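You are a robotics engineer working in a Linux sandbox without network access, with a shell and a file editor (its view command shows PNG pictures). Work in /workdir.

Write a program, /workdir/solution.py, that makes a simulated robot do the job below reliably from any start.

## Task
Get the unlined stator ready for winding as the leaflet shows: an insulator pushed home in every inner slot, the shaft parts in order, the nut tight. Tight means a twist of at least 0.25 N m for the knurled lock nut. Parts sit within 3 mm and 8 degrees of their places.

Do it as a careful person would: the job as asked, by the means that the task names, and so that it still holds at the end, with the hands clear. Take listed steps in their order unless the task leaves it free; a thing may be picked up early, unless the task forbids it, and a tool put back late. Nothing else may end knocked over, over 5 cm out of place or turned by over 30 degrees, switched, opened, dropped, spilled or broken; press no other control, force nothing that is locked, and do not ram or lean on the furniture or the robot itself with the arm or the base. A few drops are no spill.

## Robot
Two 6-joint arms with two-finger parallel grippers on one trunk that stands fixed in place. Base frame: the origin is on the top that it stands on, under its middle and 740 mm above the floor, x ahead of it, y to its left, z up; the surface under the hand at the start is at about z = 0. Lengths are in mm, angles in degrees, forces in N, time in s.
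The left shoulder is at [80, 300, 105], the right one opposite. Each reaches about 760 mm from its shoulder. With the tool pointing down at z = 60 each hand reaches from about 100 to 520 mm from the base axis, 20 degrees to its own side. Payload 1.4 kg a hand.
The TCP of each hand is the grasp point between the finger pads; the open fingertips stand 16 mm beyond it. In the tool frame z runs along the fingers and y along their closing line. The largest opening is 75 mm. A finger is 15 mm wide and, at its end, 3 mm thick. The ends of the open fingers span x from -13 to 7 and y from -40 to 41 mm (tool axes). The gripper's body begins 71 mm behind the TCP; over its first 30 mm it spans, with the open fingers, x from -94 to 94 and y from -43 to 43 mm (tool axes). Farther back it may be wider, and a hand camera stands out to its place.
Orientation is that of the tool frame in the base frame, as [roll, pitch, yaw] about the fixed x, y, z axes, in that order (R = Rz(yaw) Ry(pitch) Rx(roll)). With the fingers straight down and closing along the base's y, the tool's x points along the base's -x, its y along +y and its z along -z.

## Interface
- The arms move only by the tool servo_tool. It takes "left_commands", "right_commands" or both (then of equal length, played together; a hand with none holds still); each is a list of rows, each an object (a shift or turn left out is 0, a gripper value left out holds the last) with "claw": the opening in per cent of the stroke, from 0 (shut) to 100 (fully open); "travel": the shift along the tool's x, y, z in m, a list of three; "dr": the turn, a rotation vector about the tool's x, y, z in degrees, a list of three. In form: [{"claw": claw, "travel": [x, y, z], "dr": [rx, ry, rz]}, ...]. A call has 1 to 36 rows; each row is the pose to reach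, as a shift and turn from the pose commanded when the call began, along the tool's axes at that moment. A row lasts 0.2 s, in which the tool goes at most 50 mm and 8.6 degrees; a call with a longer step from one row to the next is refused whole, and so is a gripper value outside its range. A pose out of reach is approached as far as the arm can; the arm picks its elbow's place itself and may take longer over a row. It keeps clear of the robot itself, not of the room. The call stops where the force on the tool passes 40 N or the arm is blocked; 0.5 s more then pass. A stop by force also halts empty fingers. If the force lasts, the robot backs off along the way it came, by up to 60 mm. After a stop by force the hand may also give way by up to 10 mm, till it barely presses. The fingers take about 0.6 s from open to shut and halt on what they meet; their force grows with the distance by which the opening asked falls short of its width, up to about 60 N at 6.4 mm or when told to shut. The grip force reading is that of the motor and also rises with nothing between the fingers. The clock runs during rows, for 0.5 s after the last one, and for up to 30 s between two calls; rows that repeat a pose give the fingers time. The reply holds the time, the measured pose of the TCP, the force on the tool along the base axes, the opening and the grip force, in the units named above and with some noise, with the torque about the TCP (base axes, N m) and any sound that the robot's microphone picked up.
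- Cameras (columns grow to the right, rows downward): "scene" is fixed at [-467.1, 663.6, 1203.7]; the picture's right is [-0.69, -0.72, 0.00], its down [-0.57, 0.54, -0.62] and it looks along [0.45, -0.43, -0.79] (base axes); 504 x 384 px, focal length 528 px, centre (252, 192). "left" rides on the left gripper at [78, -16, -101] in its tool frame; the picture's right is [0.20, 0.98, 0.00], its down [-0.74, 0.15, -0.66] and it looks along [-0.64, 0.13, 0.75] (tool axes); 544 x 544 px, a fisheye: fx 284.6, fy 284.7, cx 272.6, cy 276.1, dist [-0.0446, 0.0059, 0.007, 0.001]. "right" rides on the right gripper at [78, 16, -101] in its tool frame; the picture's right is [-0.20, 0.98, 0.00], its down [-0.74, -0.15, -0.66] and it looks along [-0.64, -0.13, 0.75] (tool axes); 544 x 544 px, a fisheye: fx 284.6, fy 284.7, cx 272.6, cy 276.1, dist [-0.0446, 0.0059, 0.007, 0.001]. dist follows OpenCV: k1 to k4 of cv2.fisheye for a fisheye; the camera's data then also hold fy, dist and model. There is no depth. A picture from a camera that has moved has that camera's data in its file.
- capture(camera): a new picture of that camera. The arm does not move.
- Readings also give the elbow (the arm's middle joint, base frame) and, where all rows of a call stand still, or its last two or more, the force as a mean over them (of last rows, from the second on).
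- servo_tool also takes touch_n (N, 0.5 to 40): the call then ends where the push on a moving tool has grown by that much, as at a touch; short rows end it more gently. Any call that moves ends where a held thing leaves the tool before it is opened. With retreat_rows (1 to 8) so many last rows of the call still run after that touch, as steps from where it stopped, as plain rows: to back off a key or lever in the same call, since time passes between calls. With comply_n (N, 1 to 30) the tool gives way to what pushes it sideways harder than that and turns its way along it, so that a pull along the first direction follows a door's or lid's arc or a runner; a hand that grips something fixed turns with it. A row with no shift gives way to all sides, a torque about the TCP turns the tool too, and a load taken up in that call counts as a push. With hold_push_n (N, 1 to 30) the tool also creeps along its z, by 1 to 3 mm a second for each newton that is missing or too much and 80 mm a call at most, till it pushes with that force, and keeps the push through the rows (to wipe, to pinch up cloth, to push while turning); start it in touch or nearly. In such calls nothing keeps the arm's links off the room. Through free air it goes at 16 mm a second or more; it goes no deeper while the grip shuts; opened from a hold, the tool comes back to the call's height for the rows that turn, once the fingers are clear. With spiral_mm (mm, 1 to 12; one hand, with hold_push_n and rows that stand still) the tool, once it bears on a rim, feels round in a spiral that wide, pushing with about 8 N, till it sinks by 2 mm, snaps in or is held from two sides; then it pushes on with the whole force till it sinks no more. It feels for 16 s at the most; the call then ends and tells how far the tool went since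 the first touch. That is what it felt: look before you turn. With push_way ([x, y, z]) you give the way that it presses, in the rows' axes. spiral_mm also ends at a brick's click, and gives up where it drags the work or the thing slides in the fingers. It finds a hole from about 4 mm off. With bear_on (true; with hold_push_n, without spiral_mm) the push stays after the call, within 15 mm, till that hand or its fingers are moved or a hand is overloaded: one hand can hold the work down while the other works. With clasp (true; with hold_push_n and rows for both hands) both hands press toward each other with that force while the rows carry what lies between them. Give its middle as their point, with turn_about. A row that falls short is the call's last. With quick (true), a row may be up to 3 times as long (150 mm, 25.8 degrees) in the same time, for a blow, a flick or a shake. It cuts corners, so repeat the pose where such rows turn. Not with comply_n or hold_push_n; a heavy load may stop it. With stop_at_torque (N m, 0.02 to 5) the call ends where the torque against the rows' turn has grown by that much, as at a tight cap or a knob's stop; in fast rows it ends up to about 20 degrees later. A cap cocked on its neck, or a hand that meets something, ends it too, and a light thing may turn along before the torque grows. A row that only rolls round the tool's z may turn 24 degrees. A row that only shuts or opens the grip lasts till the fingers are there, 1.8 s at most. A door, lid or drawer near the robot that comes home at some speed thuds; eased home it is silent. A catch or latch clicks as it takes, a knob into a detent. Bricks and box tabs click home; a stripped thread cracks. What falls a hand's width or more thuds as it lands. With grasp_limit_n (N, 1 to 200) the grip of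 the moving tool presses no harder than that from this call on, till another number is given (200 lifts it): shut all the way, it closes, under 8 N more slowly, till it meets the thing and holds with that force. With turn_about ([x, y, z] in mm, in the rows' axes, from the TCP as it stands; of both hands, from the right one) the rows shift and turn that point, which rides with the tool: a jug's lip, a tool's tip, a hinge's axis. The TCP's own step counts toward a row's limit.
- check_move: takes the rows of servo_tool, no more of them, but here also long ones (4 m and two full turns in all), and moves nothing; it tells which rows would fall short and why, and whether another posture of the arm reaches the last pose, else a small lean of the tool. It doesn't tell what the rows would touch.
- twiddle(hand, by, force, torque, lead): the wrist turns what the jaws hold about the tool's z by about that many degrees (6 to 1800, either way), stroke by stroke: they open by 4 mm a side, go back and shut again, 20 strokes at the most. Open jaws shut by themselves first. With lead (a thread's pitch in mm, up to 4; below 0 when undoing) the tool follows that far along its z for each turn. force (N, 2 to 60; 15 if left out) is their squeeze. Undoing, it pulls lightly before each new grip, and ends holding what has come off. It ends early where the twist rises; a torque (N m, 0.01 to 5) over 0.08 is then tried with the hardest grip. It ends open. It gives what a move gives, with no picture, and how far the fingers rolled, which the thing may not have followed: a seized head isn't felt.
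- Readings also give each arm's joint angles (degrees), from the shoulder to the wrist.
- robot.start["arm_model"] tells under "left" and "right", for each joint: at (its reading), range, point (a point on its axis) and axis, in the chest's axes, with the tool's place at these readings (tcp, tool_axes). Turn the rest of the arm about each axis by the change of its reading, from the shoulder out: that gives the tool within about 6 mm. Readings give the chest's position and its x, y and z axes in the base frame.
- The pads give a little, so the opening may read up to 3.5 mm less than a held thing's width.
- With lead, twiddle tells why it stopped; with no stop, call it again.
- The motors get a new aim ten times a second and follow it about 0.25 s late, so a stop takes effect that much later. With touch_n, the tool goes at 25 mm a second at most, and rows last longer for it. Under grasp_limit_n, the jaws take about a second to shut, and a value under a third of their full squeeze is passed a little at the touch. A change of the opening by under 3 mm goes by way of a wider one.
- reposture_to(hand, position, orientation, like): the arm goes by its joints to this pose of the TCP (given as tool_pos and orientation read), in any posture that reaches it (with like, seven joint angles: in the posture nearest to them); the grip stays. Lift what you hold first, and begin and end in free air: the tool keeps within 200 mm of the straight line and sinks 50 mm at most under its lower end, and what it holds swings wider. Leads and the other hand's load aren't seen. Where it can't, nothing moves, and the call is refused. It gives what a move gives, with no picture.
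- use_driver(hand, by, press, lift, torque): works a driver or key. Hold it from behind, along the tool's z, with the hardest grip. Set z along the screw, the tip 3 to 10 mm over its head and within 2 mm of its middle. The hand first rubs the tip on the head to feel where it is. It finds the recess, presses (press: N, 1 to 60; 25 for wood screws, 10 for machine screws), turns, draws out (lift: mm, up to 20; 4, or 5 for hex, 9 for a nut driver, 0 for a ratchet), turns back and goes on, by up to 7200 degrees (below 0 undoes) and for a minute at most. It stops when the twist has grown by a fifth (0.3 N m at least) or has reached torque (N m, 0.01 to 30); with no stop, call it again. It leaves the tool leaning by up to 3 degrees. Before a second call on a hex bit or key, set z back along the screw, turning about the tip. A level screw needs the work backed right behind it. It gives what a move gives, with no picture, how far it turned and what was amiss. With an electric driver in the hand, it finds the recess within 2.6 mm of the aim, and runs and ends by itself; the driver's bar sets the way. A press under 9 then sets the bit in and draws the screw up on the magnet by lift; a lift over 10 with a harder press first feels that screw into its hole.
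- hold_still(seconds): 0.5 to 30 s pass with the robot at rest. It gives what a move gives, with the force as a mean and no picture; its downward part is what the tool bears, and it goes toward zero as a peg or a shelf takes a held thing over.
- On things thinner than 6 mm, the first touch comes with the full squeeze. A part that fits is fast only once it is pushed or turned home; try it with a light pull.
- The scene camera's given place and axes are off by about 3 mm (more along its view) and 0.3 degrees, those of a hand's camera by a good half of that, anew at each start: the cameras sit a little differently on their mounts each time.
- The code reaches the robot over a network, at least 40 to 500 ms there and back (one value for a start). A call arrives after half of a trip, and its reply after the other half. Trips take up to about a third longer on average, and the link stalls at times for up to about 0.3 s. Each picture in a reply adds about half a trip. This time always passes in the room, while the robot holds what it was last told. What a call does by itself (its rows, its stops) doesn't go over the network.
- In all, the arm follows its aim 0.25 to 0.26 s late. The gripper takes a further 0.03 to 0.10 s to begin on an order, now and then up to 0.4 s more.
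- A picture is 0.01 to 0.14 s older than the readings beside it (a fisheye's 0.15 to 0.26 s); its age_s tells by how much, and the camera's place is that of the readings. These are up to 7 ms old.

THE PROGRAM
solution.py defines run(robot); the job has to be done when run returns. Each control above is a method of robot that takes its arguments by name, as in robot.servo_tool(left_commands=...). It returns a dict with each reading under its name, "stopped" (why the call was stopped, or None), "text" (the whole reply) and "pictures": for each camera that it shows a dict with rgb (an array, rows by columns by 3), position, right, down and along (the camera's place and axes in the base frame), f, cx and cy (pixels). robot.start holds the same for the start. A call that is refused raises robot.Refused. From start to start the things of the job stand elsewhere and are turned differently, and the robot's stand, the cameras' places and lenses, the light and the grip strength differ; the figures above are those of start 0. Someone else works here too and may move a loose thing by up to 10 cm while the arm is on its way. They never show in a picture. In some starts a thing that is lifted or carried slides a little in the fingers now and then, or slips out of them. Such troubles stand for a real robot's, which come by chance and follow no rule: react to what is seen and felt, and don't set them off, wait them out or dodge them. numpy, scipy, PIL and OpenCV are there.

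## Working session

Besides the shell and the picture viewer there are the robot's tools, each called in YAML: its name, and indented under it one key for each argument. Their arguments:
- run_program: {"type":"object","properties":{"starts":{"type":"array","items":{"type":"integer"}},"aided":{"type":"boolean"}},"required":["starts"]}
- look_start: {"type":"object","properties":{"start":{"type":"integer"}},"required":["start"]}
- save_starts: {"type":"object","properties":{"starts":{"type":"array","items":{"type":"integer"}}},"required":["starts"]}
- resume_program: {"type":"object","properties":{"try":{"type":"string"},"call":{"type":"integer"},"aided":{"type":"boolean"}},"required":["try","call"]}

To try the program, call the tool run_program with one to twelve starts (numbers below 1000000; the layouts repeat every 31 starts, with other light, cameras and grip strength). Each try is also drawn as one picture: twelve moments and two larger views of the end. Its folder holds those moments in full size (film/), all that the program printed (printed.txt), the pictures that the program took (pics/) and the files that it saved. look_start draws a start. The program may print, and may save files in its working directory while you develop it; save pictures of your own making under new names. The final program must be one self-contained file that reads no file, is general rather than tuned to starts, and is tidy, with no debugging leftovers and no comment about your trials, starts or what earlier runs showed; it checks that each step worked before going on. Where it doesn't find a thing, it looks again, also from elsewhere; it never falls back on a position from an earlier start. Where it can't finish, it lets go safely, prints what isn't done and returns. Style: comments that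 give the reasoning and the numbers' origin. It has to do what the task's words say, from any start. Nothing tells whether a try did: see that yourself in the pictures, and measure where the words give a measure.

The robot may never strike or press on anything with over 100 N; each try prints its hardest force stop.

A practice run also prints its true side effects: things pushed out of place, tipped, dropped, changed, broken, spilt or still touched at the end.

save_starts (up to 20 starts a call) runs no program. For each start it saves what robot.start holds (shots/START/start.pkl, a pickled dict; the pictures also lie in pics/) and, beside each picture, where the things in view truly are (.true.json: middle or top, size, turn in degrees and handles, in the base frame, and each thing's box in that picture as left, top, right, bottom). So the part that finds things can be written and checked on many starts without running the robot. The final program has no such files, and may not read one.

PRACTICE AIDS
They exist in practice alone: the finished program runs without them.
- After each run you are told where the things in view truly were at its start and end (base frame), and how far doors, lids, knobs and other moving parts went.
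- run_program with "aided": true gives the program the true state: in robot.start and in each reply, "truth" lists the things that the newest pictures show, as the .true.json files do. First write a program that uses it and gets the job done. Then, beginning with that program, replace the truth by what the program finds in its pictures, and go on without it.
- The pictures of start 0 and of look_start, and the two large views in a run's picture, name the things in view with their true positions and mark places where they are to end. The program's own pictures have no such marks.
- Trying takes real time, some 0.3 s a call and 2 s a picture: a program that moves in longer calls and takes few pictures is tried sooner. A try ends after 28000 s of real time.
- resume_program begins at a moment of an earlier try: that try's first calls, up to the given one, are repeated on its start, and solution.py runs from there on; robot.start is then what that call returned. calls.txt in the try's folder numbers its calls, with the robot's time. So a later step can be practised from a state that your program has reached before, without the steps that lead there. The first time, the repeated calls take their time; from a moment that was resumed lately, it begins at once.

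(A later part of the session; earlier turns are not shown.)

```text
truly, at the start (base frame, mm): slot insulator middle [173.0, 421.0, 16.0], turned -158.0 degrees; slot insulator middle [309.0, 395.0, 16.0], turned -64.0 degrees; slot insulator middle [391.0, 341.0, 16.0], turned 80.0 degrees; slot insulator middle [175.0, 304.0, 16.0], turned 120.0 degrees; slot insulator middle [407.0, 140.0, 16.0], turned 138.0 degrees; slot insulator middle [162.0, 40.0, 16.0], turned -4.0 degrees; slot insulator middle [385.0, 15.0, 16.0], turned -75.0 degrees; slot insulator middle [179.0, -48.0, 16.0], turned 161.0 degrees; slot insulator middle [244.0, -72.0, 28.0], turned 1.0 degrees; slot insulator middle [245.0, -106.0, 28.0], turned 1.0 degrees; slot insulator middle [245.0, -140.0, 28.0], turned 1.0 degrees; slot insulator middle [246.0, -174.0, 28.0], turned 1.0 degrees; slot insulator middle [246.0, -208.0, 28.0], turned 1.0 degrees; slot insulator middle [165.0, -281.0, 16.0], turned 138.0 degrees; red hub guard middle [330.0, 221.0, 6.0], turned 79.0 degrees; green index plate middle [415.0, -177.0, 5.0], turned -80.0 degrees
truly, at the end (base frame, mm): slot insulator middle [282.0, 45.0, 73.0], turned -93.0 degrees; slot insulator middle [288.0, 137.0, 73.0], turned 88.0 degrees; slot insulator middle [248.0, 64.0, 73.0], turned -145.0 degrees; slot insulator middle [268.0, 133.0, 73.0], turned 112.0 degrees; slot insulator middle [251.0, 121.0, 73.0], turned 138.0 degrees; slot insulator middle [319.0, 60.0, 73.0], turned -43.0 degrees; slot insulator middle [307.0, 131.0, 73.0], turned 61.0 degrees; slot insulator middle [263.0, 50.0, 73.0], turned -119.0 degrees; slot insulator middle [302.0, 48.0, 73.0], turned -68.0 degrees; slot insulator middle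 [240.0, 83.0, 73.0], turned -170.0 degrees; slot insulator middle [241.0, 103.0, 73.0], turned 163.0 degrees; red hub guard middle [285.0, 91.0, 84.0], turned 127.0 degrees; brass shaft spacer middle [285.0, 91.0, 107.0], turned 165.0 degrees; green index plate middle [285.0, 90.0, 129.0], turned -29.0 degrees; black shaft collar middle [285.0, 90.0, 144.0], turned -88.0 degrees; knurled lock nut middle [285.0, 91.0, 161.0], turned 10.0 degrees
ind 24 False 0.13 0.08 [ 1.8  0.8 -0.7] 35.8
    821 wind 9 False 0.12 0.12 [ 0.3  0.  -1.1] 35.7
    822 wind 18 False 0.1 0.12 [ 0.9  0.7 -1.2] 35.5
    823 wind 24 False 0.01 0.12 [ 1.4  0.3 -1.5] 35.4
    827 wind 9 False 0.1 0.11 [ 0.5  0.  -1.1] 35.2
    828 wind 18 False 0.0 0.1 [ 0.9  0.5 -1.3] 35.3
    829 wind 24 False 0.07 0.1 [ 1.3  0.1 -1.9] 34.3
    833 wind 9 False 0.09 0.1 [ 0.9 -0.1  0.2] 34.2
    834 wind 18 False 0.08 0.1 [ 1.2  0.5 -0.2] 34.2
    835 wind 24 False 0.05 0.1 [ 1.6  0.2 -0.5] 34.2
    840 wind 9 False 0.08 0.1 [ 0.3 -0.1 -0.2] 34.5
    841 wind 18 False 0.1 0.09 [ 1.2  1.2 -0.3] 34.5
    842 wind 24 False 0.1 0.1 [ 1.7  1.1 -0.6] 34.5
    846 wind 9 False 0.12 0.1 [-0.2  0.2 -0.1] 34.0
    847 wind 18 False 0.1 0.1 [ 0.5  0.9 -0.1] 34.0
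    848 wind 24 False 0.1 0.1 [ 1.9  0.9 -0.4] 34.0
    852 wind 9 False 0.08 0.1 [-0.6  0.7 -0.6] 34.2
    853 wind 18 False 0.11 0.1 [ 0.5  1.5 -0.9] 33.9
    854 wind 24 False 0.08 0.1 [ 2.1  1.6 -1. ] 34.1
    858 wind 9 False 0.09 0.1 [0.3 0.1 0.1] 34.1
    859 wind 18 False 0.09 0.1 [ 1.   0.9 -0.3] 34.1
    860 wind 24 False 0.13 0.1 [ 1.5  0.7 -0.3] 34.1
    865 wind 9 False 0.08 0.1 [ 1.1 -0.2 -0.4] 34.0
    866 wind 18 False 0.06 0.1 [ 1.2  0.3 -0.6] 34.0
    867 wind 24 False 0.07 0.1 [ 1.4  0.2 -0.8] 34.0
    871 wind 9 False 0.09 0.09 [-0.1  0.4 -0.6] 34.3
    872 wind 18 False 0.07 0.09 [ 0.8  1.2 -0.6] 34.3
    873 wind 24 False 0.16 0.09 [ 1.8  1.  -0.9] 34.3
    877 wind 9 False 0.14 0.09 [-0.9  0.4 -0.5] 33.9
    878 wind 18 False 0.1 0.09 [ 0.8  1.8 -0.7] 34.0
    879 wind 24 False 0.08 0.1 [ 2.1  1.8 -1.3] 34.0
    883 wind 9 False 0.09 0.09 [ 0.2  0.3 -1.1] 34.1
    884 wind 18 False 0.07 0.09 [ 1.   1.4 -1.1] 34.1
    885 wind 24 False 0.04 0.09 [ 1.5  0.7 -1.4] 34.1
    889 wind 9 False 0.05 0.09 [ 0.4  0.1 -0.4] 34.1
    890 wind 18 False 0.09 0.09 [ 0.7  0.9 -0.8] 34.1
    891 wind 24 False 0.07 0.09 [ 1.6  0.8 -0.8] 34.1
    895 wind 9 False 0.08 0.09 [ 0.5 -0.4 -1.1] 34.2
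    896 wind 18 False 0.09 0.09 [ 1.2  0.4 -1.4] 34.2
    897 wind 24 False 0.07 0.09 [ 1.5  0.3 -1.6] 34.2
    901 wind 9 False 0.32 0.09 [ 1.1 -0.7 -0.7] 34.6
    905 wind 1 True 0.0 0.09 [-0.1 -0.9 -2.4] 33.6
    906 wind 2 True 0.32 0.09 [ 0.1 -0.9 -2.7] 33.5
    907 wind 3 True 0.47 0.09 [-0.1 -1.  -2.6] 33.5
    908 wind 4 True 0.73 0.09 [ 0.1 -0.8 -2.7] 33.5
    920 inspect 3 [[-0.1 -0.1 -0.3]
 [-0.   0.4 -0.1]
 [ 0.1  0.3 -0.1]]
    920 nut height 0.71 -1.75
END [] 1553.0 cpu 71 05:10:43

start 52: the program ran to its end; ended at 1376 s after 1015 calls; force stops 0; side effects: none; picture: runs/027_start52/film.png
truly, at the start (base frame, mm): slot insulator middle [171.0, 385.0, 16.0], turned -170.0 degrees; slot insulator middle [290.0, 313.0, 16.0], turned 65.0 degrees; slot insulator middle [166.0, 252.0, 16.0], turned -28.0 degrees; slot insulator middle [164.0, 201.0, 11.0], turned 2.0 degrees; slot insulator middle [228.0, 176.0, 28.0], turned 0.0 degrees; slot insulator middle [272.0, 160.0, 16.0], turned -35.0 degrees; slot insulator middle [167.0, 107.0, 16.0], turned -129.0 degrees; slot insulator middle [169.0, 12.0, 16.0], turned 63.0 degrees; slot insulator middle [404.0, -177.0, 16.0], turned 173.0 degrees; slot insulator middle [336.0, -199.0, 16.0], turned 176.0 degrees; slot insulator middle [229.0, -254.0, 28.0], turned 1.0 degrees; slot insulator middle [230.0, -288.0, 28.0], turned 1.0 degrees; slot insulator middle [230.0, -322.0, 28.0], turned 1.0 degrees; slot insulator middle [254.0, -401.0, 11.0], turned 15.0 degrees; red hub guard middle [371.0, 185.0, 6.0], turned -64.0 degrees; brass shaft spacer middle [391.0, 264.0, 17.0], turned 13.0 degrees
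truly, at the end (base frame, mm): slot insulator middle [248.0, 17.0, 73.0], turned 143.0 degrees; slot insulator middle [241.0, -22.0, 73.0], turned -165.0 degrees; slot insulator middle [286.0, -56.0, 73.0], turned -88.0 degrees; slot insulator middle [264.0, 30.0, 73.0], turned 118.0 degrees; slot insulator middle [320.0, 19.0, 73.0], turned 40.0 degrees; slot insulator middle [303.0, 31.0, 73.0], turned 65.0 degrees; slot insulator middle [284.0, 35.0, 73.0], turned 91.0 degrees; slot insulator middle [266.0, -52.0, 73.0], turned -114.0 degrees; slot insulator middle [250.0, -40.0, 73.0], turned -139.0 degrees; slot insulator middle [240.0, -2.0, 73.0], turned 169.0 degrees; slot insulator middle [306.0, -51.0, 73.0], turned -63.0 degrees; red hub guard middle [285.0, -10.0, 84.0], turned -114.0 degrees; green index plate middle [285.0, -10.0, 129.0], turned -127.0 degrees; black shaft collar middle [144.0, -301.0, 10.0], turned 79.0 degrees; knurled lock nut middle [209.0, -414.0, 7.0], turned -83.0 degrees; black test plug middle [252.0, -499.0, 6.0], turned -90.0 degrees
-0.7 -75.2  -0.1   0.2  -0.2]
STEP n=636 t=970 green index plate [ 299.6 -277.6    5. ] up right yaw 0 lean 20 -> None
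    641 match 0.6
    641 close look True [ -0.7   0.3   0.    0.    0.  -10.2]
    645 settle 0.68 [-0.  -0.6  0.4 -0.3 -0.1 -0.3] [-0.1  0.2 -0.2 -0.1  0.   0.2]
    646 width 52.1 53.0
    650 lock 11 [-0.4 -0.5  0.7]
    650 prior [ 0.5  0.1  1.   0.1 -0.5  0.3]
    650 in hand 0.53 [ 0.5  0.3  1.1  0.1 -0.2  0.3]
    650 notches 0.67 0.56
    652 settle 0.65 [ 0.1 -0.4  0.7 -0.8  0.2  0.1] [-0.1  0.  -0.1 -0.1 -0.   0.1]
    653 upright [ 0.2 -0.5 -8.4 -0.3  0.7  0.1]
    654 lower 20.44 [ -0.5  -0.2 -24.3  -0.    0.5  -0.3]
    655 lower 36.34 [ -0.4   0.1 -40.2  -0.    0.7   0.2]
    656 notches at seat -1.12 0.26
STEP n=658 t=1001 black collar [ 144.9 -301.8   10. ] up right yaw 0 lean 33 -> None
    659 barred right [-47.5  -7.  139.7  77.7  76.   25.1] [ 141.9 -302.9   66. ]
the right arm would come too near the robot itself
    659 MISHAP the right arm would come too near the robot itself
STEP n=660 t=1003 black collar [ 144.9 -301.8   10. ] up right yaw 0 lean 33 -> None
the right hand has no clear way
    660 MISHAP the right hand has no clear way
STEP n=660 t=1003 black collar [ 144.9 -301.8   10. ] up right yaw 0 lean 33 -> None
the right hand has no clear way
    660 MISHAP the right hand has no clear way
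STEP n=660 t=1003 black collar [ 144.9 -301.8   10. ] up right yaw 0 lean 12 -> ('bench', array([144., -80.,   0.]), 'up')
    661 barred right [ 24.1 -24.1 139.6  74.9  97.2 -28.4] [ 148.5 -306.1   69.3]
the right arm would come too near the robot itself
    661 MISHAP the right arm would come too near the robot itself
STEP n=661 t=1003 black collar [ 144.9 -301.8   10. ] up right yaw 0 lean 12 -> ('bench', array([144., -80.,   0.]), 'up')
the right hand has no clear way
    661 MISHAP the right hand has no clear way
STEP n=661 t=1003 black collar [ 144.9 -301.8   10. ] up right yaw 0 lean 12 -> ('bench', array([144., -80.,   0.]), 'up')
the right hand has no clear way
    661 MISHAP the right hand has no clear way
no black collar is within reach
    749 MISHAP no black collar is within reach
no black collar is within reach
    837 MISHAP no black collar is within reach
no black collar is within reach
    925 MISHAP no black collar is within reach
no black collar is within reach
    1013 MISHAP no black collar is within reach
END ['put on the black collar', 'put on the lock nut', 'tighten the nut'] 1375.7 cpu 86 04:53:13

start 53: the program ran to its end; ended at 1316 s after 1019 calls; force stops 0; side effects: none; picture: runs/027_start53/film.png
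truly, at the start (base frame, mm): slot insulator middle [175.0, 458.0, 16.0], turned -51.0 degrees; slot insulator middle [222.0, 435.0, 28.0], turned -38.0 degrees; slot insulator middle [406.0, 354.0, 16.0], turned -77.0 degrees; slot insulator middle [146.0, 308.0, 16.0], turned 59.0 degrees; slot insulator middle [302.0, 283.0, 16.0], turned -41.0 degrees; slot insulator middle [205.0, 258.0, 28.0], turned -2.0 degrees; slot insulator middle [341.0, 235.0, 16.0], turned -149.0 degrees; slot insulator middle [407.0, 30.0, 16.0], turned 150.0 degrees; slot insulator middle [357.0, -63.0, 16.0], turned 108.0 degrees; slot insulator middle [269.0, -97.0, 16.0], turned -103.0 degrees; slot insulator middle [188.0, -144.0, 28.0], turned -17.0 degrees; slot insulator middle [178.0, -177.0, 28.0], turned -17.0 degrees; slot insulator middle [169.0, -209.0, 28.0], turned -17.0 degrees; slot insulator middle [291.0, -346.0, 26.0], turned 115.0 degrees; red hub guard middle [344.0, 359.0, 6.0], turned 139.0 degrees; brass shaft spacer middle [376.0, 443.0, 17.0], turned -2.0 degrees
truly, at the end (base frame, mm): slot insulator middle [320.0, 61.0, 73.0], turned -39.0 degrees; slot insulator middle [305.0, 131.0, 73.0], turned 63.0 degrees; slot insulator middle [240.0, 80.0, 73.0], turned -167.0 degrees; slot insulator middle [264.0, 49.0, 73.0], turned -115.0 degrees; slot insulator middle [249.0, 62.0, 73.0], turned -142.0 degrees; slot insulator middle [305.0, 49.0, 73.0], turned -65.0 degrees; slot insulator middle [249.0, 119.0, 73.0], turned 141.0 degrees; slot insulator middle [265.0, 132.0, 73.0], turned 116.0 degrees; slot insulator middle [330.0, 100.0, 73.0], turned 13.0 degrees; slot insulator middle [329.0, 80.0, 73.0], turned -14.0 degrees; slot insulator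 middle [240.0, 101.0, 73.0], turned 168.0 degrees; slot insulator middle [275.0, 68.0, 90.0], turned -50.0 degrees; slot insulator middle [294.0, 32.0, 84.0], turned -140.0 degrees; red hub guard middle [344.0, 359.0, 6.0], turned 139.0 degrees; brass shaft spacer middle [376.0, 443.0, 17.0], turned -2.0 degrees; green index plate middle [293.0, -342.0, 5.0], turned -95.0 degrees
146.4 306.9  16. ] up left yaw 0 lean 24 -> 7
    587 match 0.86
    587 close look True [-0.5 -0.1  0.   0.   0.  -2. ]
    589 settle 1.48 [-0.4 -0.2 -0.1  0.3  0.1 -0.2] [-0.1 -0.1  0.4 -0.6 -0.  -0.1]
    590 settle 3.1 [ 0.2  0.2 -0.8  0.5  0.1  0.1] [-0.3 -0.2  0.4 -0.4  0.  -0.3]
    591 settle 0.67 [-0.1  0.2 -0.2  0.1  0.1 -0.1] [-0.2 -0.1 -0.1 -0.1  0.1 -0.2]
    593 width 14.0 14.8
    599 lock 12 [0.1 0.5 0.7]
    602 lock 11 [0.3 0.1 0.5]
    602 prior [ 0.8  0.   0.5  0.  -0.2 -0.1]
    602 in hand 0.55 [ 0.7 -0.1  0.5  0.   0.  -0.1]
    604 settle 2.67 [ 0.3  0.1  0.1 -0.1 -0.3  0.1] [-0.2 -0.1 -0.1 -0.   0.1 -0.2]
    605 settle 0.85 [-0.1 -0.1  0.2 -0.  -0.   0.1] [-0.  -0.  -0.1 -0.1 -0.1 -0.2]
    606 upright [-0.3 -0.6 -5.2 -0.2 -0.2  0. ]
    607 down [-0.4 -0.8 -5.1 -0.3  0.1 -0.1]
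    608 wiggled 10.31
    609 down [  0.7  -1.  -10.3  -0.7  -0.3  -0.3]
    613 pushed [ 2.  -1.1 -0.5] 0.45 left -0.51
    623 inspect 3 [[-0.8  0.2 -0.5]
 [-0.4  0.2 -0.4]
 [-0.4  0.3 -0.4]]
    623 cuffs [[ 7.3  7.1  8.7  3.1  9.2  8.9  8.8  8.9  7.2  4.9  3.   6.3  4.7  7.7]
 [-0.5 -1.  -0.5 15.   1.5 -0.5  0.5  1.  -0.5  0.  15.5  0.   0.5  0.5]]
no insulator is to be seen
    711 MISHAP no insulator is to be seen
    714 lock 13 [-0.3  0.3 -0.2]
    717 lock 13 [-0.2  0.3 -0.1]
    719 pushed [ 2.9 -0.1 -2.6] 11.61 left -2.63
    731 inspect 3 [[-0.7  0.1 -0.5]
 [-0.3 -0.5  0. ]
 [-0.3  0.5 -0.4]]
    731 cuffs [[ 7.3  7.1  8.8  2.9  9.1  8.8  8.8  8.8  7.4  5.   2.9  6.3  5.   7.9]
 [ 0.5 -0.5 -0.5 15.   1.5 -0.5  0.5  1.   0.  -1.  15.5  0.   0.5 -0.5]]
no insulator is to be seen
    819 MISHAP no insulator is to be seen
    830 inspect 3 [[-0.4 -0.5 -0.5]
 [-0.5  0.1 -0.4]
 [-0.4  0.3 -0.4]]
    830 cuffs [[ 7.3  7.1  8.7  3.1  9.1  9.   8.8  8.8  7.4  5.   2.9  6.4  4.6  7.8]
 [ 0.  -1.  -0.5 15.   0.  -0.5  0.5  1.  -0.5 -1.  15.5  0.   0.5  0. ]]
no insulator is to be seen
    918 MISHAP no insulator is to be seen
    929 inspect 3 [[-0.6  0.  -0.5]
 [-0.7  0.  -0.4]
 [-0.6  0.2 -0.4]]
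    929 cuffs [[ 7.3  7.2  8.8  3.2  9.   8.9  8.8  8.9  7.5  5.2  3.   6.3  4.7  7.9]
 [ 0.  -1.  -0.5 14.5  0.  -0.5  0.   1.   0.  -0.5 15.5  0.   0.5  0. ]]
no insulator is to be seen
    1017 MISHAP no insulator is to be seen
END ['line 1 of the slots', 'push the insulators home', 'put on the red hub guard', 'put on the brass spacer', 'put on the green index plate', 'put on the black collar', 'put on the lock nut', 'tighten the nut'] 1315.6 cpu 84 04:54:53

start 56: the program ran to its end; ended at 982 s after 712 calls; force stops 0; side effects: none; picture: runs/027_start56/film.png
truly, at the start (base frame, mm): slot insulator middle [366.0, 726.0, 16.0], turned -7.0 degrees; slot insulator middle [376.0, 685.0, 16.0], turned -154.0 degrees; slot insulator middle [173.0, 646.0, 16.0], turned -99.0 degrees; slot insulator middle [282.0, 654.0, 28.0], turned -13.0 degrees; slot insulator middle [274.0, 621.0, 28.0], turned -13.0 degrees; slot insulator middle [137.0, 503.0, 16.0], turned 0.0 degrees; slot insulator middle [165.0, 426.0, 16.0], turned -20.0 degrees; slot insulator middle [406.0, 390.0, 16.0], turned 126.0 degrees; slot insulator middle [353.0, 195.0, 26.0], turned -1.0 degrees; slot insulator middle [240.0, 212.0, 28.0], turned -136.0 degrees; slot insulator middle [231.0, 158.0, 28.0], turned 0.0 degrees; slot insulator middle [231.0, 124.0, 28.0], turned 0.0 degrees; slot insulator middle [275.0, 80.0, 16.0], turned 17.0 degrees; slot insulator middle [300.0, -13.0, 16.0], turned 145.0 degrees; red hub guard middle [66.0, 645.0, 6.0], turned 178.0 degrees; brass shaft spacer middle [29.0, 450.0, 17.0], turned 64.0 degrees
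truly, at the end (base frame, mm): slot insulator middle [285.0, 344.0, 73.0], turned -90.0 degrees; slot insulator middle [240.0, 400.0, 73.0], turned 168.0 degrees; slot insulator middle [249.0, 361.0, 73.0], turned -140.0 degrees; slot insulator middle [284.0, 436.0, 73.0], turned 90.0 degrees; slot insulator middle [264.0, 432.0, 73.0], turned 116.0 degrees; slot insulator middle [330.0, 380.0, 73.0], turned -12.0 degrees; slot insulator middle [304.0, 432.0, 73.0], turned 64.0 degrees; slot insulator middle [311.0, 424.0, 95.0], turned -119.0 degrees; slot insulator middle [321.0, 362.0, 73.0], turned -38.0 degrees; slot insulator middle [248.0, 418.0, 73.0], turned 142.0 degrees; slot insulator middle [321.0, 419.0, 73.0], turned 41.0 degrees; slot insulator middle [305.0, 349.0, 73.0], turned -64.0 degrees; slot insulator middle [329.0, 401.0, 73.0], turned 12.0 degrees; slot insulator middle [265.0, 349.0, 73.0], turned -115.0 degrees; red hub guard middle [66.0, 645.0, 6.0], turned 178.0 degrees; brass shaft spacer middle [29.0, 450.0, 17.0], turned 64.0 degrees
hed [ 0.2 -0.4 -1.5] 0.11 left -1.54
STEP n=472 t=694 insulator [407.1 389.3  16. ] up left yaw 180 lean 5 -> ('bench', array([368.2,  26.2,   0. ]), 'up')
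    475 match 0.64
    475 close look True [-0.3  0.4  0.   0.   0.  -0.4]
    477 settle 2.17 [ 0.2  0.4 -0.2  0.1 -0.1  0.3] [-0.3 -0.2  0.2 -0.3 -0.  -0.3]
    478 settle 0.74 [ 0.3  0.3 -0.3  0.3  0.3  0.1] [-0.2  0.1  0.1 -0.3 -0.1 -0.1]
    479 width 14.3 14.8
    483 prior [ 0.4  0.1 -0.4  0.1 -0.4 -0.1]
    483 in hand 0.43 [-0.7  0.1 -0.6  0.1  2.6 -0.1]
    485 settle 2.09 [-0.2 -0.3  0.5 -0.  -0.  -0.2] [-0.1  0.1  0.  -0.2 -0.  -0. ]
    486 settle 1.79 [ 0.2 -0.2  0.  -0.1  0.2  0.4] [-0.2 -0.1  0.3 -0.2 -0.1 -0.1]
    487 put down [ 1.6  0.3 -0.   0.1 -0.2  0.3]
STEP n=490 t=721 insulator [373.6  24.3  16. ] up left yaw 70 lean 33 -> 7
    493 match 0.88
    493 close look True [-0.4 -0.   0.   0.   0.   0.4]
    495 settle 1.94 [ 0.2  0.1  0.2 -0.2 -0.1  0.2] [-0.2 -0.1  0.3 -0.2 -0.  -0.1]
    496 settle 0.92 [-0.  -0.  -0.2  0.3  0.   0. ] [-0.1 -0.1  0.4 -0.4 -0.1  0.1]
    497 width 22.0 22.85
the left arm stopped: stopped in row 19 (left hand): the held thing left the tool; the commanded pose is now the measured one
    500 MISHAP the left arm stopped: stopped in row 19 (left hand): the held thing left the tool; the commanded pose is now the measured one
    511 inspect 3 [[-0.4 -0.   3.6]
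 [-0.5 -0.6  3.5]
 [-0.5 -0.3  3.6]]
    511 cuffs [[ 7.   3.2  4.4  8.1  7.7  9.2  9.2  1.   8.9  8.6  8.7  8.1  7.3  8.2]
 [ 0.5 -1.   0.   0.   0.  -1.   0.5  7.5 -0.5  0.  -1.   0.5  0.  -0.5]]
    529 inspect 3 [[ 0.2 -0.2 -0.1]
 [ 0.1 -0.  -0. ]
 [-0.2  0.1  0.1]]
    529 cuffs [[ 6.6  3.2  4.3  8.   7.7  9.1  9.2  1.1  8.9  8.6  8.6  7.9  7.   8.3]
 [ 0.5 -0.5  0.   0.  -1.   0.5  0.5  7.5 -0.5  0.  -0.5  0.   0.  -0.5]]
no insulator is to be seen
    572 MISHAP no insulator is to be seen
    581 inspect 3 [[ 0.2 -0.2 -0.1]
 [ 0.1 -0.2  0. ]
 [-0.1  0.1  0. ]]
    581 cuffs [[ 6.8  3.1  4.5  8.   7.3  9.2  9.2  1.   8.9  8.6  8.5  8.   7.1  8.1]
 [ 0.5 -0.5 -0.5  0.  -0.5  0.5  0.5 15.5 -0.5  0.  -0.5 -0.5  0.  -0.5]]
no insulator is within reach
    667 MISHAP no insulator is within reach
no insulator is within reach
    710 MISHAP no insulator is within reach
END ['line 1 of the slots', 'push the insulators home', 'put on the red hub guard', 'put on the brass spacer', 'put on the green index plate', 'put on the black collar', 'put on the lock nut', 'tighten the nut'] 982.1 cpu 93 04:39:16

start 60: the program ran to its end; ended at 1764 s after 935 calls; force stops 0; side effects: none; picture: runs/027_start60/film.png
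truly, at the start (base frame, mm): slot insulator middle [281.0, 473.0, 16.0], turned -154.0 degrees; slot insulator middle [291.0, 407.0, 16.0], turned -76.0 degrees; slot insulator middle [276.0, 326.0, 16.0], turned 114.0 degrees; slot insulator middle [272.0, 279.0, 16.0], turned -69.0 degrees; slot insulator middle [411.0, 248.0, 16.0], turned -34.0 degrees; slot insulator middle [273.0, 201.0, 16.0], turned -159.0 degrees; slot insulator middle [153.0, 19.0, 16.0], turned -89.0 degrees; slot insulator middle [157.0, -62.0, 16.0], turned 76.0 degrees; slot insulator middle [361.0, -91.0, 16.0], turned 8.0 degrees; slot insulator middle [307.0, -108.0, 16.0], turned 123.0 degrees; slot insulator middle [224.0, -183.0, 28.0], turned -8.0 degrees; slot insulator middle [435.0, -194.0, 16.0], turned 78.0 degrees; slot insulator middle [150.0, -286.0, 16.0], turned -81.0 degrees; red hub guard middle [132.0, 142.0, 6.0], turned -9.0 degrees; brass shaft spacer middle [114.0, 412.0, 17.0], turned 9.0 degrees; green index plate middle [447.0, -151.0, 5.0], turned 91.0 degrees
truly, at the end (base frame, mm): slot insulator middle [251.0, 121.0, 73.0], turned 138.0 degrees; slot insulator middle [307.0, 130.0, 73.0], turned 61.0 degrees; slot insulator middle [248.0, 64.0, 73.0], turned -144.0 degrees; slot insulator middle [240.0, 83.0, 73.0], turned -170.0 degrees; slot insulator middle [319.0, 60.0, 73.0], turned -42.0 degrees; slot insulator middle [287.0, 136.0, 73.0], turned 87.0 degrees; slot insulator middle [263.0, 51.0, 73.0], turned -119.0 degrees; slot insulator middle [267.0, 133.0, 73.0], turned 113.0 degrees; slot insulator middle [283.0, 45.0, 73.0], turned -94.0 degrees; slot insulator middle [241.0, 103.0, 73.0], turned 165.0 degrees; slot insulator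 middle [303.0, 48.0, 73.0], turned -67.0 degrees; red hub guard middle [285.0, 91.0, 84.0], turned -66.0 degrees; brass shaft spacer middle [285.0, 90.0, 107.0], turned -69.0 degrees; green index plate middle [285.0, 90.0, 129.0], turned 150.0 degrees; black shaft collar middle [285.0, 90.0, 144.0], turned 122.0 degrees; knurled lock nut middle [285.0, 91.0, 161.0], turned 4.0 degrees
0.7  0.3 -1.9] 34.2
    832 wind 24 False 0.08 0.09 [ 1.   0.3 -2.4] 34.2
    836 wind 9 False 0.11 0.09 [ 0.8 -0.4 -0.5] 34.1
    837 wind 18 False 0.09 0.09 [ 0.6  0.2 -0.8] 34.1
    838 wind 24 False 0.09 0.09 [ 1.  -0.2 -1. ] 34.1
    842 wind 9 False 0.09 0.09 [ 0.9 -0.5 -0.9] 34.1
    843 wind 18 False 0.08 0.09 [ 0.9 -0.2 -0.8] 34.1
    844 wind 24 False 0.1 0.09 [ 0.9 -0.3 -1.2] 34.1
    849 wind 9 False 0.08 0.09 [-0.4  0.1 -0.8] 34.1
    850 wind 18 False 0.1 0.09 [ 0.5  1.  -1.1] 34.1
    851 wind 24 False 0.13 0.09 [ 1.4  0.9 -1.2] 34.1
    856 wind 9 False 0.08 0.09 [-0.4 -0.7 -1. ] 34.1
    857 wind 18 False 0.09 0.09 [ 0.8  0.5 -1.2] 34.1
    858 wind 24 False 0.06 0.09 [ 1.   0.4 -1.5] 34.1
    862 wind 9 False 0.1 0.09 [ 0.3 -0.3 -0.1] 33.8
    863 wind 18 False 0.07 0.09 [ 0.6  0.  -0.4] 34.3
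    864 wind 24 False 0.11 0.09 [ 0.6 -0.  -0.6] 34.3
    868 wind 9 False 0.13 0.09 [ 1.5 -0.7 -2.4] 33.8
    869 wind 18 False 0.08 0.09 [ 1.  -0.9 -2.5] 33.8
    870 wind 24 False 0.12 0.09 [ 0.4 -0.8 -2.8] 33.8
    875 wind 9 False 0.11 0.09 [ 0.7 -0.7 -0.9] 34.0
    876 wind 18 False 0.11 0.09 [ 0.8 -0.3 -1.5] 34.0
    877 wind 24 False 0.09 0.09 [ 0.8 -0.2 -1.5] 34.4
    881 wind 9 False 0.07 0.09 [ 0.2 -0.6 -1.4] 33.9
    882 wind 18 False 0.09 0.09 [ 0.7 -0.1 -1.4] 33.9
    883 wind 24 False 0.07 0.09 [ 0.5 -0.3 -1.6] 33.9
    887 wind 9 False 0.11 0.09 [-0.4 -0.3 -1.3] 34.1
    888 wind 18 False 0.02 0.09 [ 0.2  0.6 -1.7] 34.1
    889 wind 24 False 0.12 0.09 [ 0.9  0.2 -1.7] 34.1
    893 wind 9 False 0.07 0.09 [-0.2 -0.2 -1.2] 34.1
    894 wind 18 False 0.1 0.09 [ 0.4  0.7 -1.6] 34.1
    895 wind 24 False 0.11 0.09 [ 0.9  0.7 -1.9] 34.1
    899 wind 9 False 0.11 0.09 [-0.3  0.  -3.4] 33.9
    900 wind 18 False 0.07 0.09 [ 0.1  0.4 -3.8] 33.9
    901 wind 24 False 0.09 0.09 [ 1.2  1.  -3.8] 33.9
    906 wind 9 False 0.07 0.09 [-2.3  0.7 -2.6] 34.2
    907 wind 18 False 0.1 0.09 [-0.1  2.4 -2.7] 34.2
    908 wind 24 False 0.04 0.09 [ 2.   2.3 -3.2] 34.2
    912 wind 9 False 0.13 0.09 [-0.7  0.1 -2.3] 33.8
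    913 wind 18 False 0.28 0.09 [ 0.7 -2.4 -2.3] 35.2
    917 wind 1 True 0.42 0.09 [-1.2 -1.2 -1.8] 35.0
    918 wind 2 True 0.24 0.09 [-1.6 -0.9 -3.1] 34.5
    919 wind 3 True 0.02 0.09 [-1.6 -0.3 -4.3] 34.0
    920 wind 4 True 0.4 0.09 [-1.8 -0.9 -4.5] 33.9
    921 wind 5 True 0.61 0.09 [-1.9 -1.  -4.7] 33.9
    933 inspect 3 [[-0.1  0.3 -3.3]
 [ 0.   0.7 -3.1]
 [ 0.3  1.1 -3.1]]
    933 nut height 0.75 -1.75
END [] 1764.3 cpu 72 05:19:58
```

```bash
cd /workdir; ls; ls runs | tail -15; wc -l src/*; cat mk.sh
```

```text
dev
mk.sh
pics
runs
shots
solution.py
src
src_bak1
src_bak2
start0
tmp
024_start8
025_start0
026_start1
027_start32
027_start38
027_start40
027_start41
027_start45
027_start47
027_start48
027_start50
027_start52
027_start53
027_start56
027_start60
   161 src/a_geometry.py
   122 src/b_shapes.py
   169 src/c_vision.py
   170 src/d_parts.py
   232 src/e_arm.py
    46 src/f_calibrate.py
   328 src/g_scene.py
   393 src/h_plan.py
   637 src/i_job.py
  2258 total
#!/bin/sh
# usage: mk.sh [dev files...]   (no arguments: the clean final build)
cd /workdir
if [ $# -eq 0 ]; then cat src/*.py | grep -v '#DBG$' > solution.py; else cat src/*.py "$@" > solution.py; fi
python3 -c "import ast;ast.parse(open('solution.py').read())" && wc -l solution.py
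```

```bash
cd /workdir; cat src/a_geometry.py src/b_shapes.py
```

```text
import collections
import contextlib
import functools
import itertools
import math
import re

import cv2
import numpy as np
from scipy.optimize import least_squares, linear_sum_assignment
from scipy.spatial import ConvexHull
from scipy.spatial.transform import Rotation

# Lengths are in mm and angles in degrees throughout.

# ---------------------------------------------------------------- geometry

UP = np.array([0.0, 0.0, 1.0])
DOWN = np.diag([-1.0, 1.0, -1.0])      # tool axes with the fingers straight down


def rot_x(a):
    c, s = math.cos(math.radians(a)), math.sin(math.radians(a))
    return np.array([[1, 0, 0], [0, c, -s], [0, s, c]])


def rot_y(a):
    c, s = math.cos(math.radians(a)), math.sin(math.radians(a))
    return np.array([[c, 0, s], [0, 1, 0], [-s, 0, c]])


def rot_z(a):
    c, s = math.cos(math.radians(a)), math.sin(math.radians(a))
    return np.array([[c, -s, 0], [s, c, 0], [0, 0, 1]])


def from_rotvec(v):
    return cv2.Rodrigues(np.radians(np.asarray(v, float)))[0]


def to_rotvec(R):
    return Rotation.from_matrix(R).as_rotvec(degrees=True)


def norm(v):
    return float(np.linalg.norm(v))


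def wrap(a, period=360.0):
    return (a + period / 2) % period - period / 2


def heading(v):
    return math.degrees(math.atan2(v[1], v[0]))


def polar(radius, angle):
    a = np.radians(angle)
    return np.stack([radius * np.cos(a), radius * np.sin(a), 0 * a * radius], -1)


class Pose:
    """A rigid frame: place p and axes R (as columns)."""

    def __init__(self, p, R=np.eye(3)):
        self.p, self.R = np.array(p, float), R

    def __mul__(self, other):
        return Pose(self.p + self.R @ other.p, self.R @ other.R)

    def inv(self):
        return Pose(-self.R.T @ self.p, self.R.T)

    def out(self, points):
        """Points given in this frame, in the parent frame."""
        return np.asarray(points, float) @ self.R.T + self.p

    def into(self, points):
        return (np.asarray(points, float) - self.p) @ self.R

    def moved(self, shift):
        return Pose(self.p + shift, self.R)

    def nudged(self, x):
        """Shifted by x[:3] and turned about its own origin by the rotation vector x[3:]."""
        return Pose(self.p + x[:3], from_rotvec(x[3:6]) @ self.R)

    def toward(self, other, t):
        turn = from_rotvec(t * to_rotvec(other.R @ self.R.T))
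        return Pose(self.p + t * (other.p - self.p), turn @ self.R)

    def apart(self, other):
        return norm(self.p - other.p), norm(to_rotvec(self.R @ other.R.T))


# -------------------------------------------------------------- kinematics
# Link lengths and joint ranges are those of robot.start["arm_model"], taken at the
# readings (0, 0, 90, 0, 90, 0). The two arms mirror each other; side is +1 for the left.

JOINT_LOW = np.array([-148.0, -88, 2, -88, 2, -118])
JOINT_HIGH = np.array([173.0, 118, 175, 88, 178, 118])
FLANGE = np.array([[0, 0, 1.0], [0, 1, 0], [-1, 0, 0]])


def shoulder(side):
    return np.array([60.0, 300.0 * side, 105.0])


def chain(side, q):
    """The tool's pose, a point on each joint's axis, and the axes."""
    R1 = rot_z(-side * q[0])
    p2 = shoulder(side) + 20 * R1[:, 0]
    p3 = p2 + 264 * (R1 @ rot_y(q[1]))[:, 2]
    p4 = p3 + R1 @ rot_y(q[1] + q[2] - 90) @ [245, 0, 60]
    R4 = R1 @ rot_y(q[1] + q[2] + q[3] - 90)
    p5 = p4 + 74 * R4[:, 0]
    R5 = R4 @ rot_z(side * (q[4] - 90))
    R6 = R5 @ rot_x(-side * q[5])
    axes = [-side * UP, R1[:, 1], R1[:, 1], R1[:, 1], side * R4[:, 2], -side * R5[:, 0]]
    return (Pose(p5 + R6 @ [166.3, 0, -44], R6 @ FLANGE),
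            np.array([shoulder(side), p2, p3, p4, p5, p5]), np.array(axes))


def forward(side, q):
    return chain(side, q)[0]


def inverse(side, pose):
    """Joint angles (elbow up) for a tool pose, or None if it lies too far off."""
    wrist = pose.p - 166.3 * pose.R[:, 2] - 44 * pose.R[:, 0] - shoulder(side)
    azimuth = heading(wrist)
    M = rot_z(-azimuth) @ pose.R @ FLANGE.T
    pitch = wrap(heading([M[0, 0], -M[2, 0]]) - 90) + 90
    sway = math.degrees(math.asin(max(-1.0, min(1.0, M[1, 0]))))
    M = rot_z(-sway) @ rot_y(-pitch) @ M
    r = math.hypot(wrist[0], wrist[1]) - 20 - 74 * math.cos(math.radians(pitch))
    z = wrist[2] + 74 * math.sin(math.radians(pitch))
    span = math.hypot(r, z)
    cosine = (264 ** 2 + span ** 2 - 245 ** 2 - 60 ** 2) / (2 * 264 * span)
    if abs(cosine) > 1:
        return None
    q2 = math.atan2(r, z) - math.acos(cosine)
    forearm = heading([r - 264 * math.sin(q2), 264 * math.cos(q2) - z]) + heading([245, 60])
    q2 = math.degrees(q2)
    return np.array([-side * azimuth, q2, forearm - q2 + 90, pitch - forearm,
                     90 + side * sway, -side * heading([M[1, 1], M[2, 1]])])


def joint_room(q):
    """Degrees left before the nearest end of a joint's range."""
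    return -180.0 if q is None else float(min((q - JOINT_LOW).min(), (JOINT_HIGH - q).min()))


def camera_mount(side):
    """The hand camera in the tool frame, as specified."""
    u, _, v = np.linalg.svd([[0.2030 * side, -0.7385, -0.6430],
                             [0.9792, 0.1535 * side, 0.1328 * side],
                             [0.0, -0.6566, 0.7543]])
    return Pose([78.0, -16.0 * side, -101.0], u @ v)


# ------------------------------------------------------------------ shapes
# Sizes were measured in hand-camera pictures, against the arms' own travel.

SLOTS = 14
SLOT_STEP = 360.0 / SLOTS
CORE_RADIUS, CORE_BOTTOM, CORE_TOP = 76.0, 58.0, 78.5
EYELET_CIRCLE, EYELET_RADIUS = 65.6, 5.3       # the white liners of the outer slots, flush with the core
SLOT_CIRCLE = 50.1                     # the middle of each inner slot's wide end
SHAFT_RADIUS, SHAFT_TOP = 7.5, 164.0
EYELETS = polar(EYELET_CIRCLE, np.arange(SLOTS) * SLOT_STEP) + CORE_TOP * UP


def circle(radius):
    return polar(radius, np.arange(0, 360, 10.0))


def teardrop(radius):
    """An insulator's outline round the middle of its wide end; the narrow end lies toward -x."""
    flank = 90 + TAPER
    return np.r_[polar(radius, np.linspace(-flank, flank, 15)),
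                 polar(radius - 3.1, np.linspace(flank, 360 - flank, 9)) - [TEARDROP_LENGTH, 0, 0]]


def resting_axes(down):
    """The axes of a part that rests with this direction of its own frame down."""
    down = np.array(down) / norm(down)
    axis = np.cross(UP, down)
    return from_rotvec((axis / norm(axis) if norm(axis) else np.array([1, 0, 0]))
                       * math.degrees(math.acos(-down[2])))


class Shape:
    """A kind of part. Its frame has the origin in its foot and z along its bore.

    tint weighs the logs of red, green and blue so that the part is lighter than all that lies
    round it, by about contrast; downs are the directions on which it can rest.
    """

    def __init__(self, name, layers, bore, tint, contrast, downs, period=0.0):
        self.name, self.bore, self.tint, self.contrast, self.period = name, bore, tint, contrast, period
        self.solids = [np.r_[outline + low * UP, outline + high * UP] for outline, low, high in layers]
        self.corners = np.concatenate(self.solids)
        self.middle = (self.corners.min(0) + self.corners.max(0)) / 2
        self.height, self.radius = self.corners[:, 2].max(), self.corners[:, 0].max()
        self.rests = [resting_axes(down) for down in downs]

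    def resting(self, R, middle, floor):
        """The pose with these axes that has its middle over that point and lies on the floor."""
        p = middle - R @ self.middle
        return Pose([p[0], p[1], floor - (self.corners @ R[2]).min()], R)


def ring(name, diameter, height, bore, tint, contrast, period=0.0):
    return Shape(name, [(circle(diameter / 2), 0, height)], circle(bore / 2), tint, contrast,
                 [(0, 0, -1), (1, 0, 0)], period)


TEARDROP_LENGTH, TAPER = 11.9, 15.0    # between the middles of the two round ends; a flank's slant
BODY_LENGTH = 21.5                     # what goes into the slot; the cuff stays above the core
WHITE = (0.5, -2.0, 2.5)
# Lying, an insulator rests on its cuff and its foot, so 3.7 degrees off level.
INSULATOR = Shape("insulator", [(teardrop(7.4), BODY_LENGTH, 32.0), (teardrop(6.0), 0, BODY_LENGTH)],
                  teardrop(4.8), WHITE, 0.5,
                  [(0, 0, -1), (-0.26, 0.97, -0.065), (-0.26, -0.97, -0.065), (1, 0, -0.065), (0, 0, 1)], 360.0)
CUFF = Shape("cuff", [(teardrop(7.4), BODY_LENGTH, 32.0)], teardrop(4.8), WHITE, 0.5, [])     # what shows of one in its slot
GUARD = ring("red hub guard", 52, 12, 19.5, (1, -1, 0), 0.9)
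SPACER = ring("brass spacer", 24.5, 34, 15.5, (0.6, 0.4, -1), 0.7)
PLATE = ring("green index plate", 53, 10, 15.5, (-0.3, 1.6, -0.8), 0.6, SLOT_STEP)
COLLAR = ring("black collar", 30, 20, 15.5, (0.8, -1.8, 0), 1.0)
NUT = ring("lock nut", 36, 14, 15.0, (1.0, -1.2, 1.2), 0.5)
SHAFT_PARTS = [GUARD, SPACER, PLATE, COLLAR, NUT]      # in the leaflet's order
WEIGHTS = {INSULATOR: 0.0, GUARD: 0.25, SPACER: 0.75, PLATE: 1.0, COLLAR: 0.6, NUT: 0.7}   # N, from the wrist's sag


class Solids:
    """Some convex bodies, each given by its corners."""

    def __init__(self, bodies):
        faces = [np.unique(ConvexHull(body).equations.round(5), axis=0) for body in bodies]
        self.corners, self.faces = np.concatenate(bodies), np.concatenate(faces)
        self.firsts = np.cumsum([0] + [len(f) for f in faces[:-1]])

    def outside(self, points):
        return points @ self.faces[:, :3].T + self.faces[:, 3]

    def gap(self, points):
        """How far the nearest of these points is from the bodies, or a little less."""
        return float(np.maximum.reduceat(self.outside(points), self.firsts, 1).min()) if len(points) else 99.0

    def hide(self, eye, points, margin):
        """Which points lie behind one of the bodies, grown by margin, as seen from eye."""
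        near, far = self.outside(eye) - margin, self.outside(points) - margin
        cross = near / (near - far + 1e-9)
        enter = np.maximum.reduceat(np.where(far < near, cross, 0), self.firsts, 1)
        leave = np.minimum.reduceat(np.where(far >= near, cross, 1), self.firsts, 1)
        return (enter < np.minimum(leave, 1)).any(1)


def block(xs, ys, zs):
    return np.array(list(itertools.product(xs, ys, zs)), float)


def finger_bodies(opening):
    """The fingers in the tool frame: flat wedges, 3 mm thick at the tip and 25 mm at the root."""
    profile = [(6, 16), (10, -65), (-97, -65), (-97, -53), (-9, 16)]
    finger = np.array([(x, opening / 2 + thick * (3 + 0.28 * (16 - z)), z) for x, z in profile for thick in (0, 1)])
    return [finger, finger * [1, -1, 1], block((-100, 10), (-43, 43), (-65, -101))]


@functools.cache
def fingers(opening):
    return Solids(finger_bodies(opening))


@functools.cache
def hand(side, opening):
    """The whole hand in the tool frame: fingers and palm, wrist, camera and its stalk."""
    wrist = np.array([[x - 44, y, z] for x, y, _ in polar(36.0, np.arange(0, 360, 45.0)) for z in (-100, -200)])
    return Solids(finger_bodies(opening) + [wrist, block((68, 110), (-31 * side, -side), (-97, -139)),
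                                            block((-20, 72), (-31 * side, 15 * side), (-108, -139))])
```

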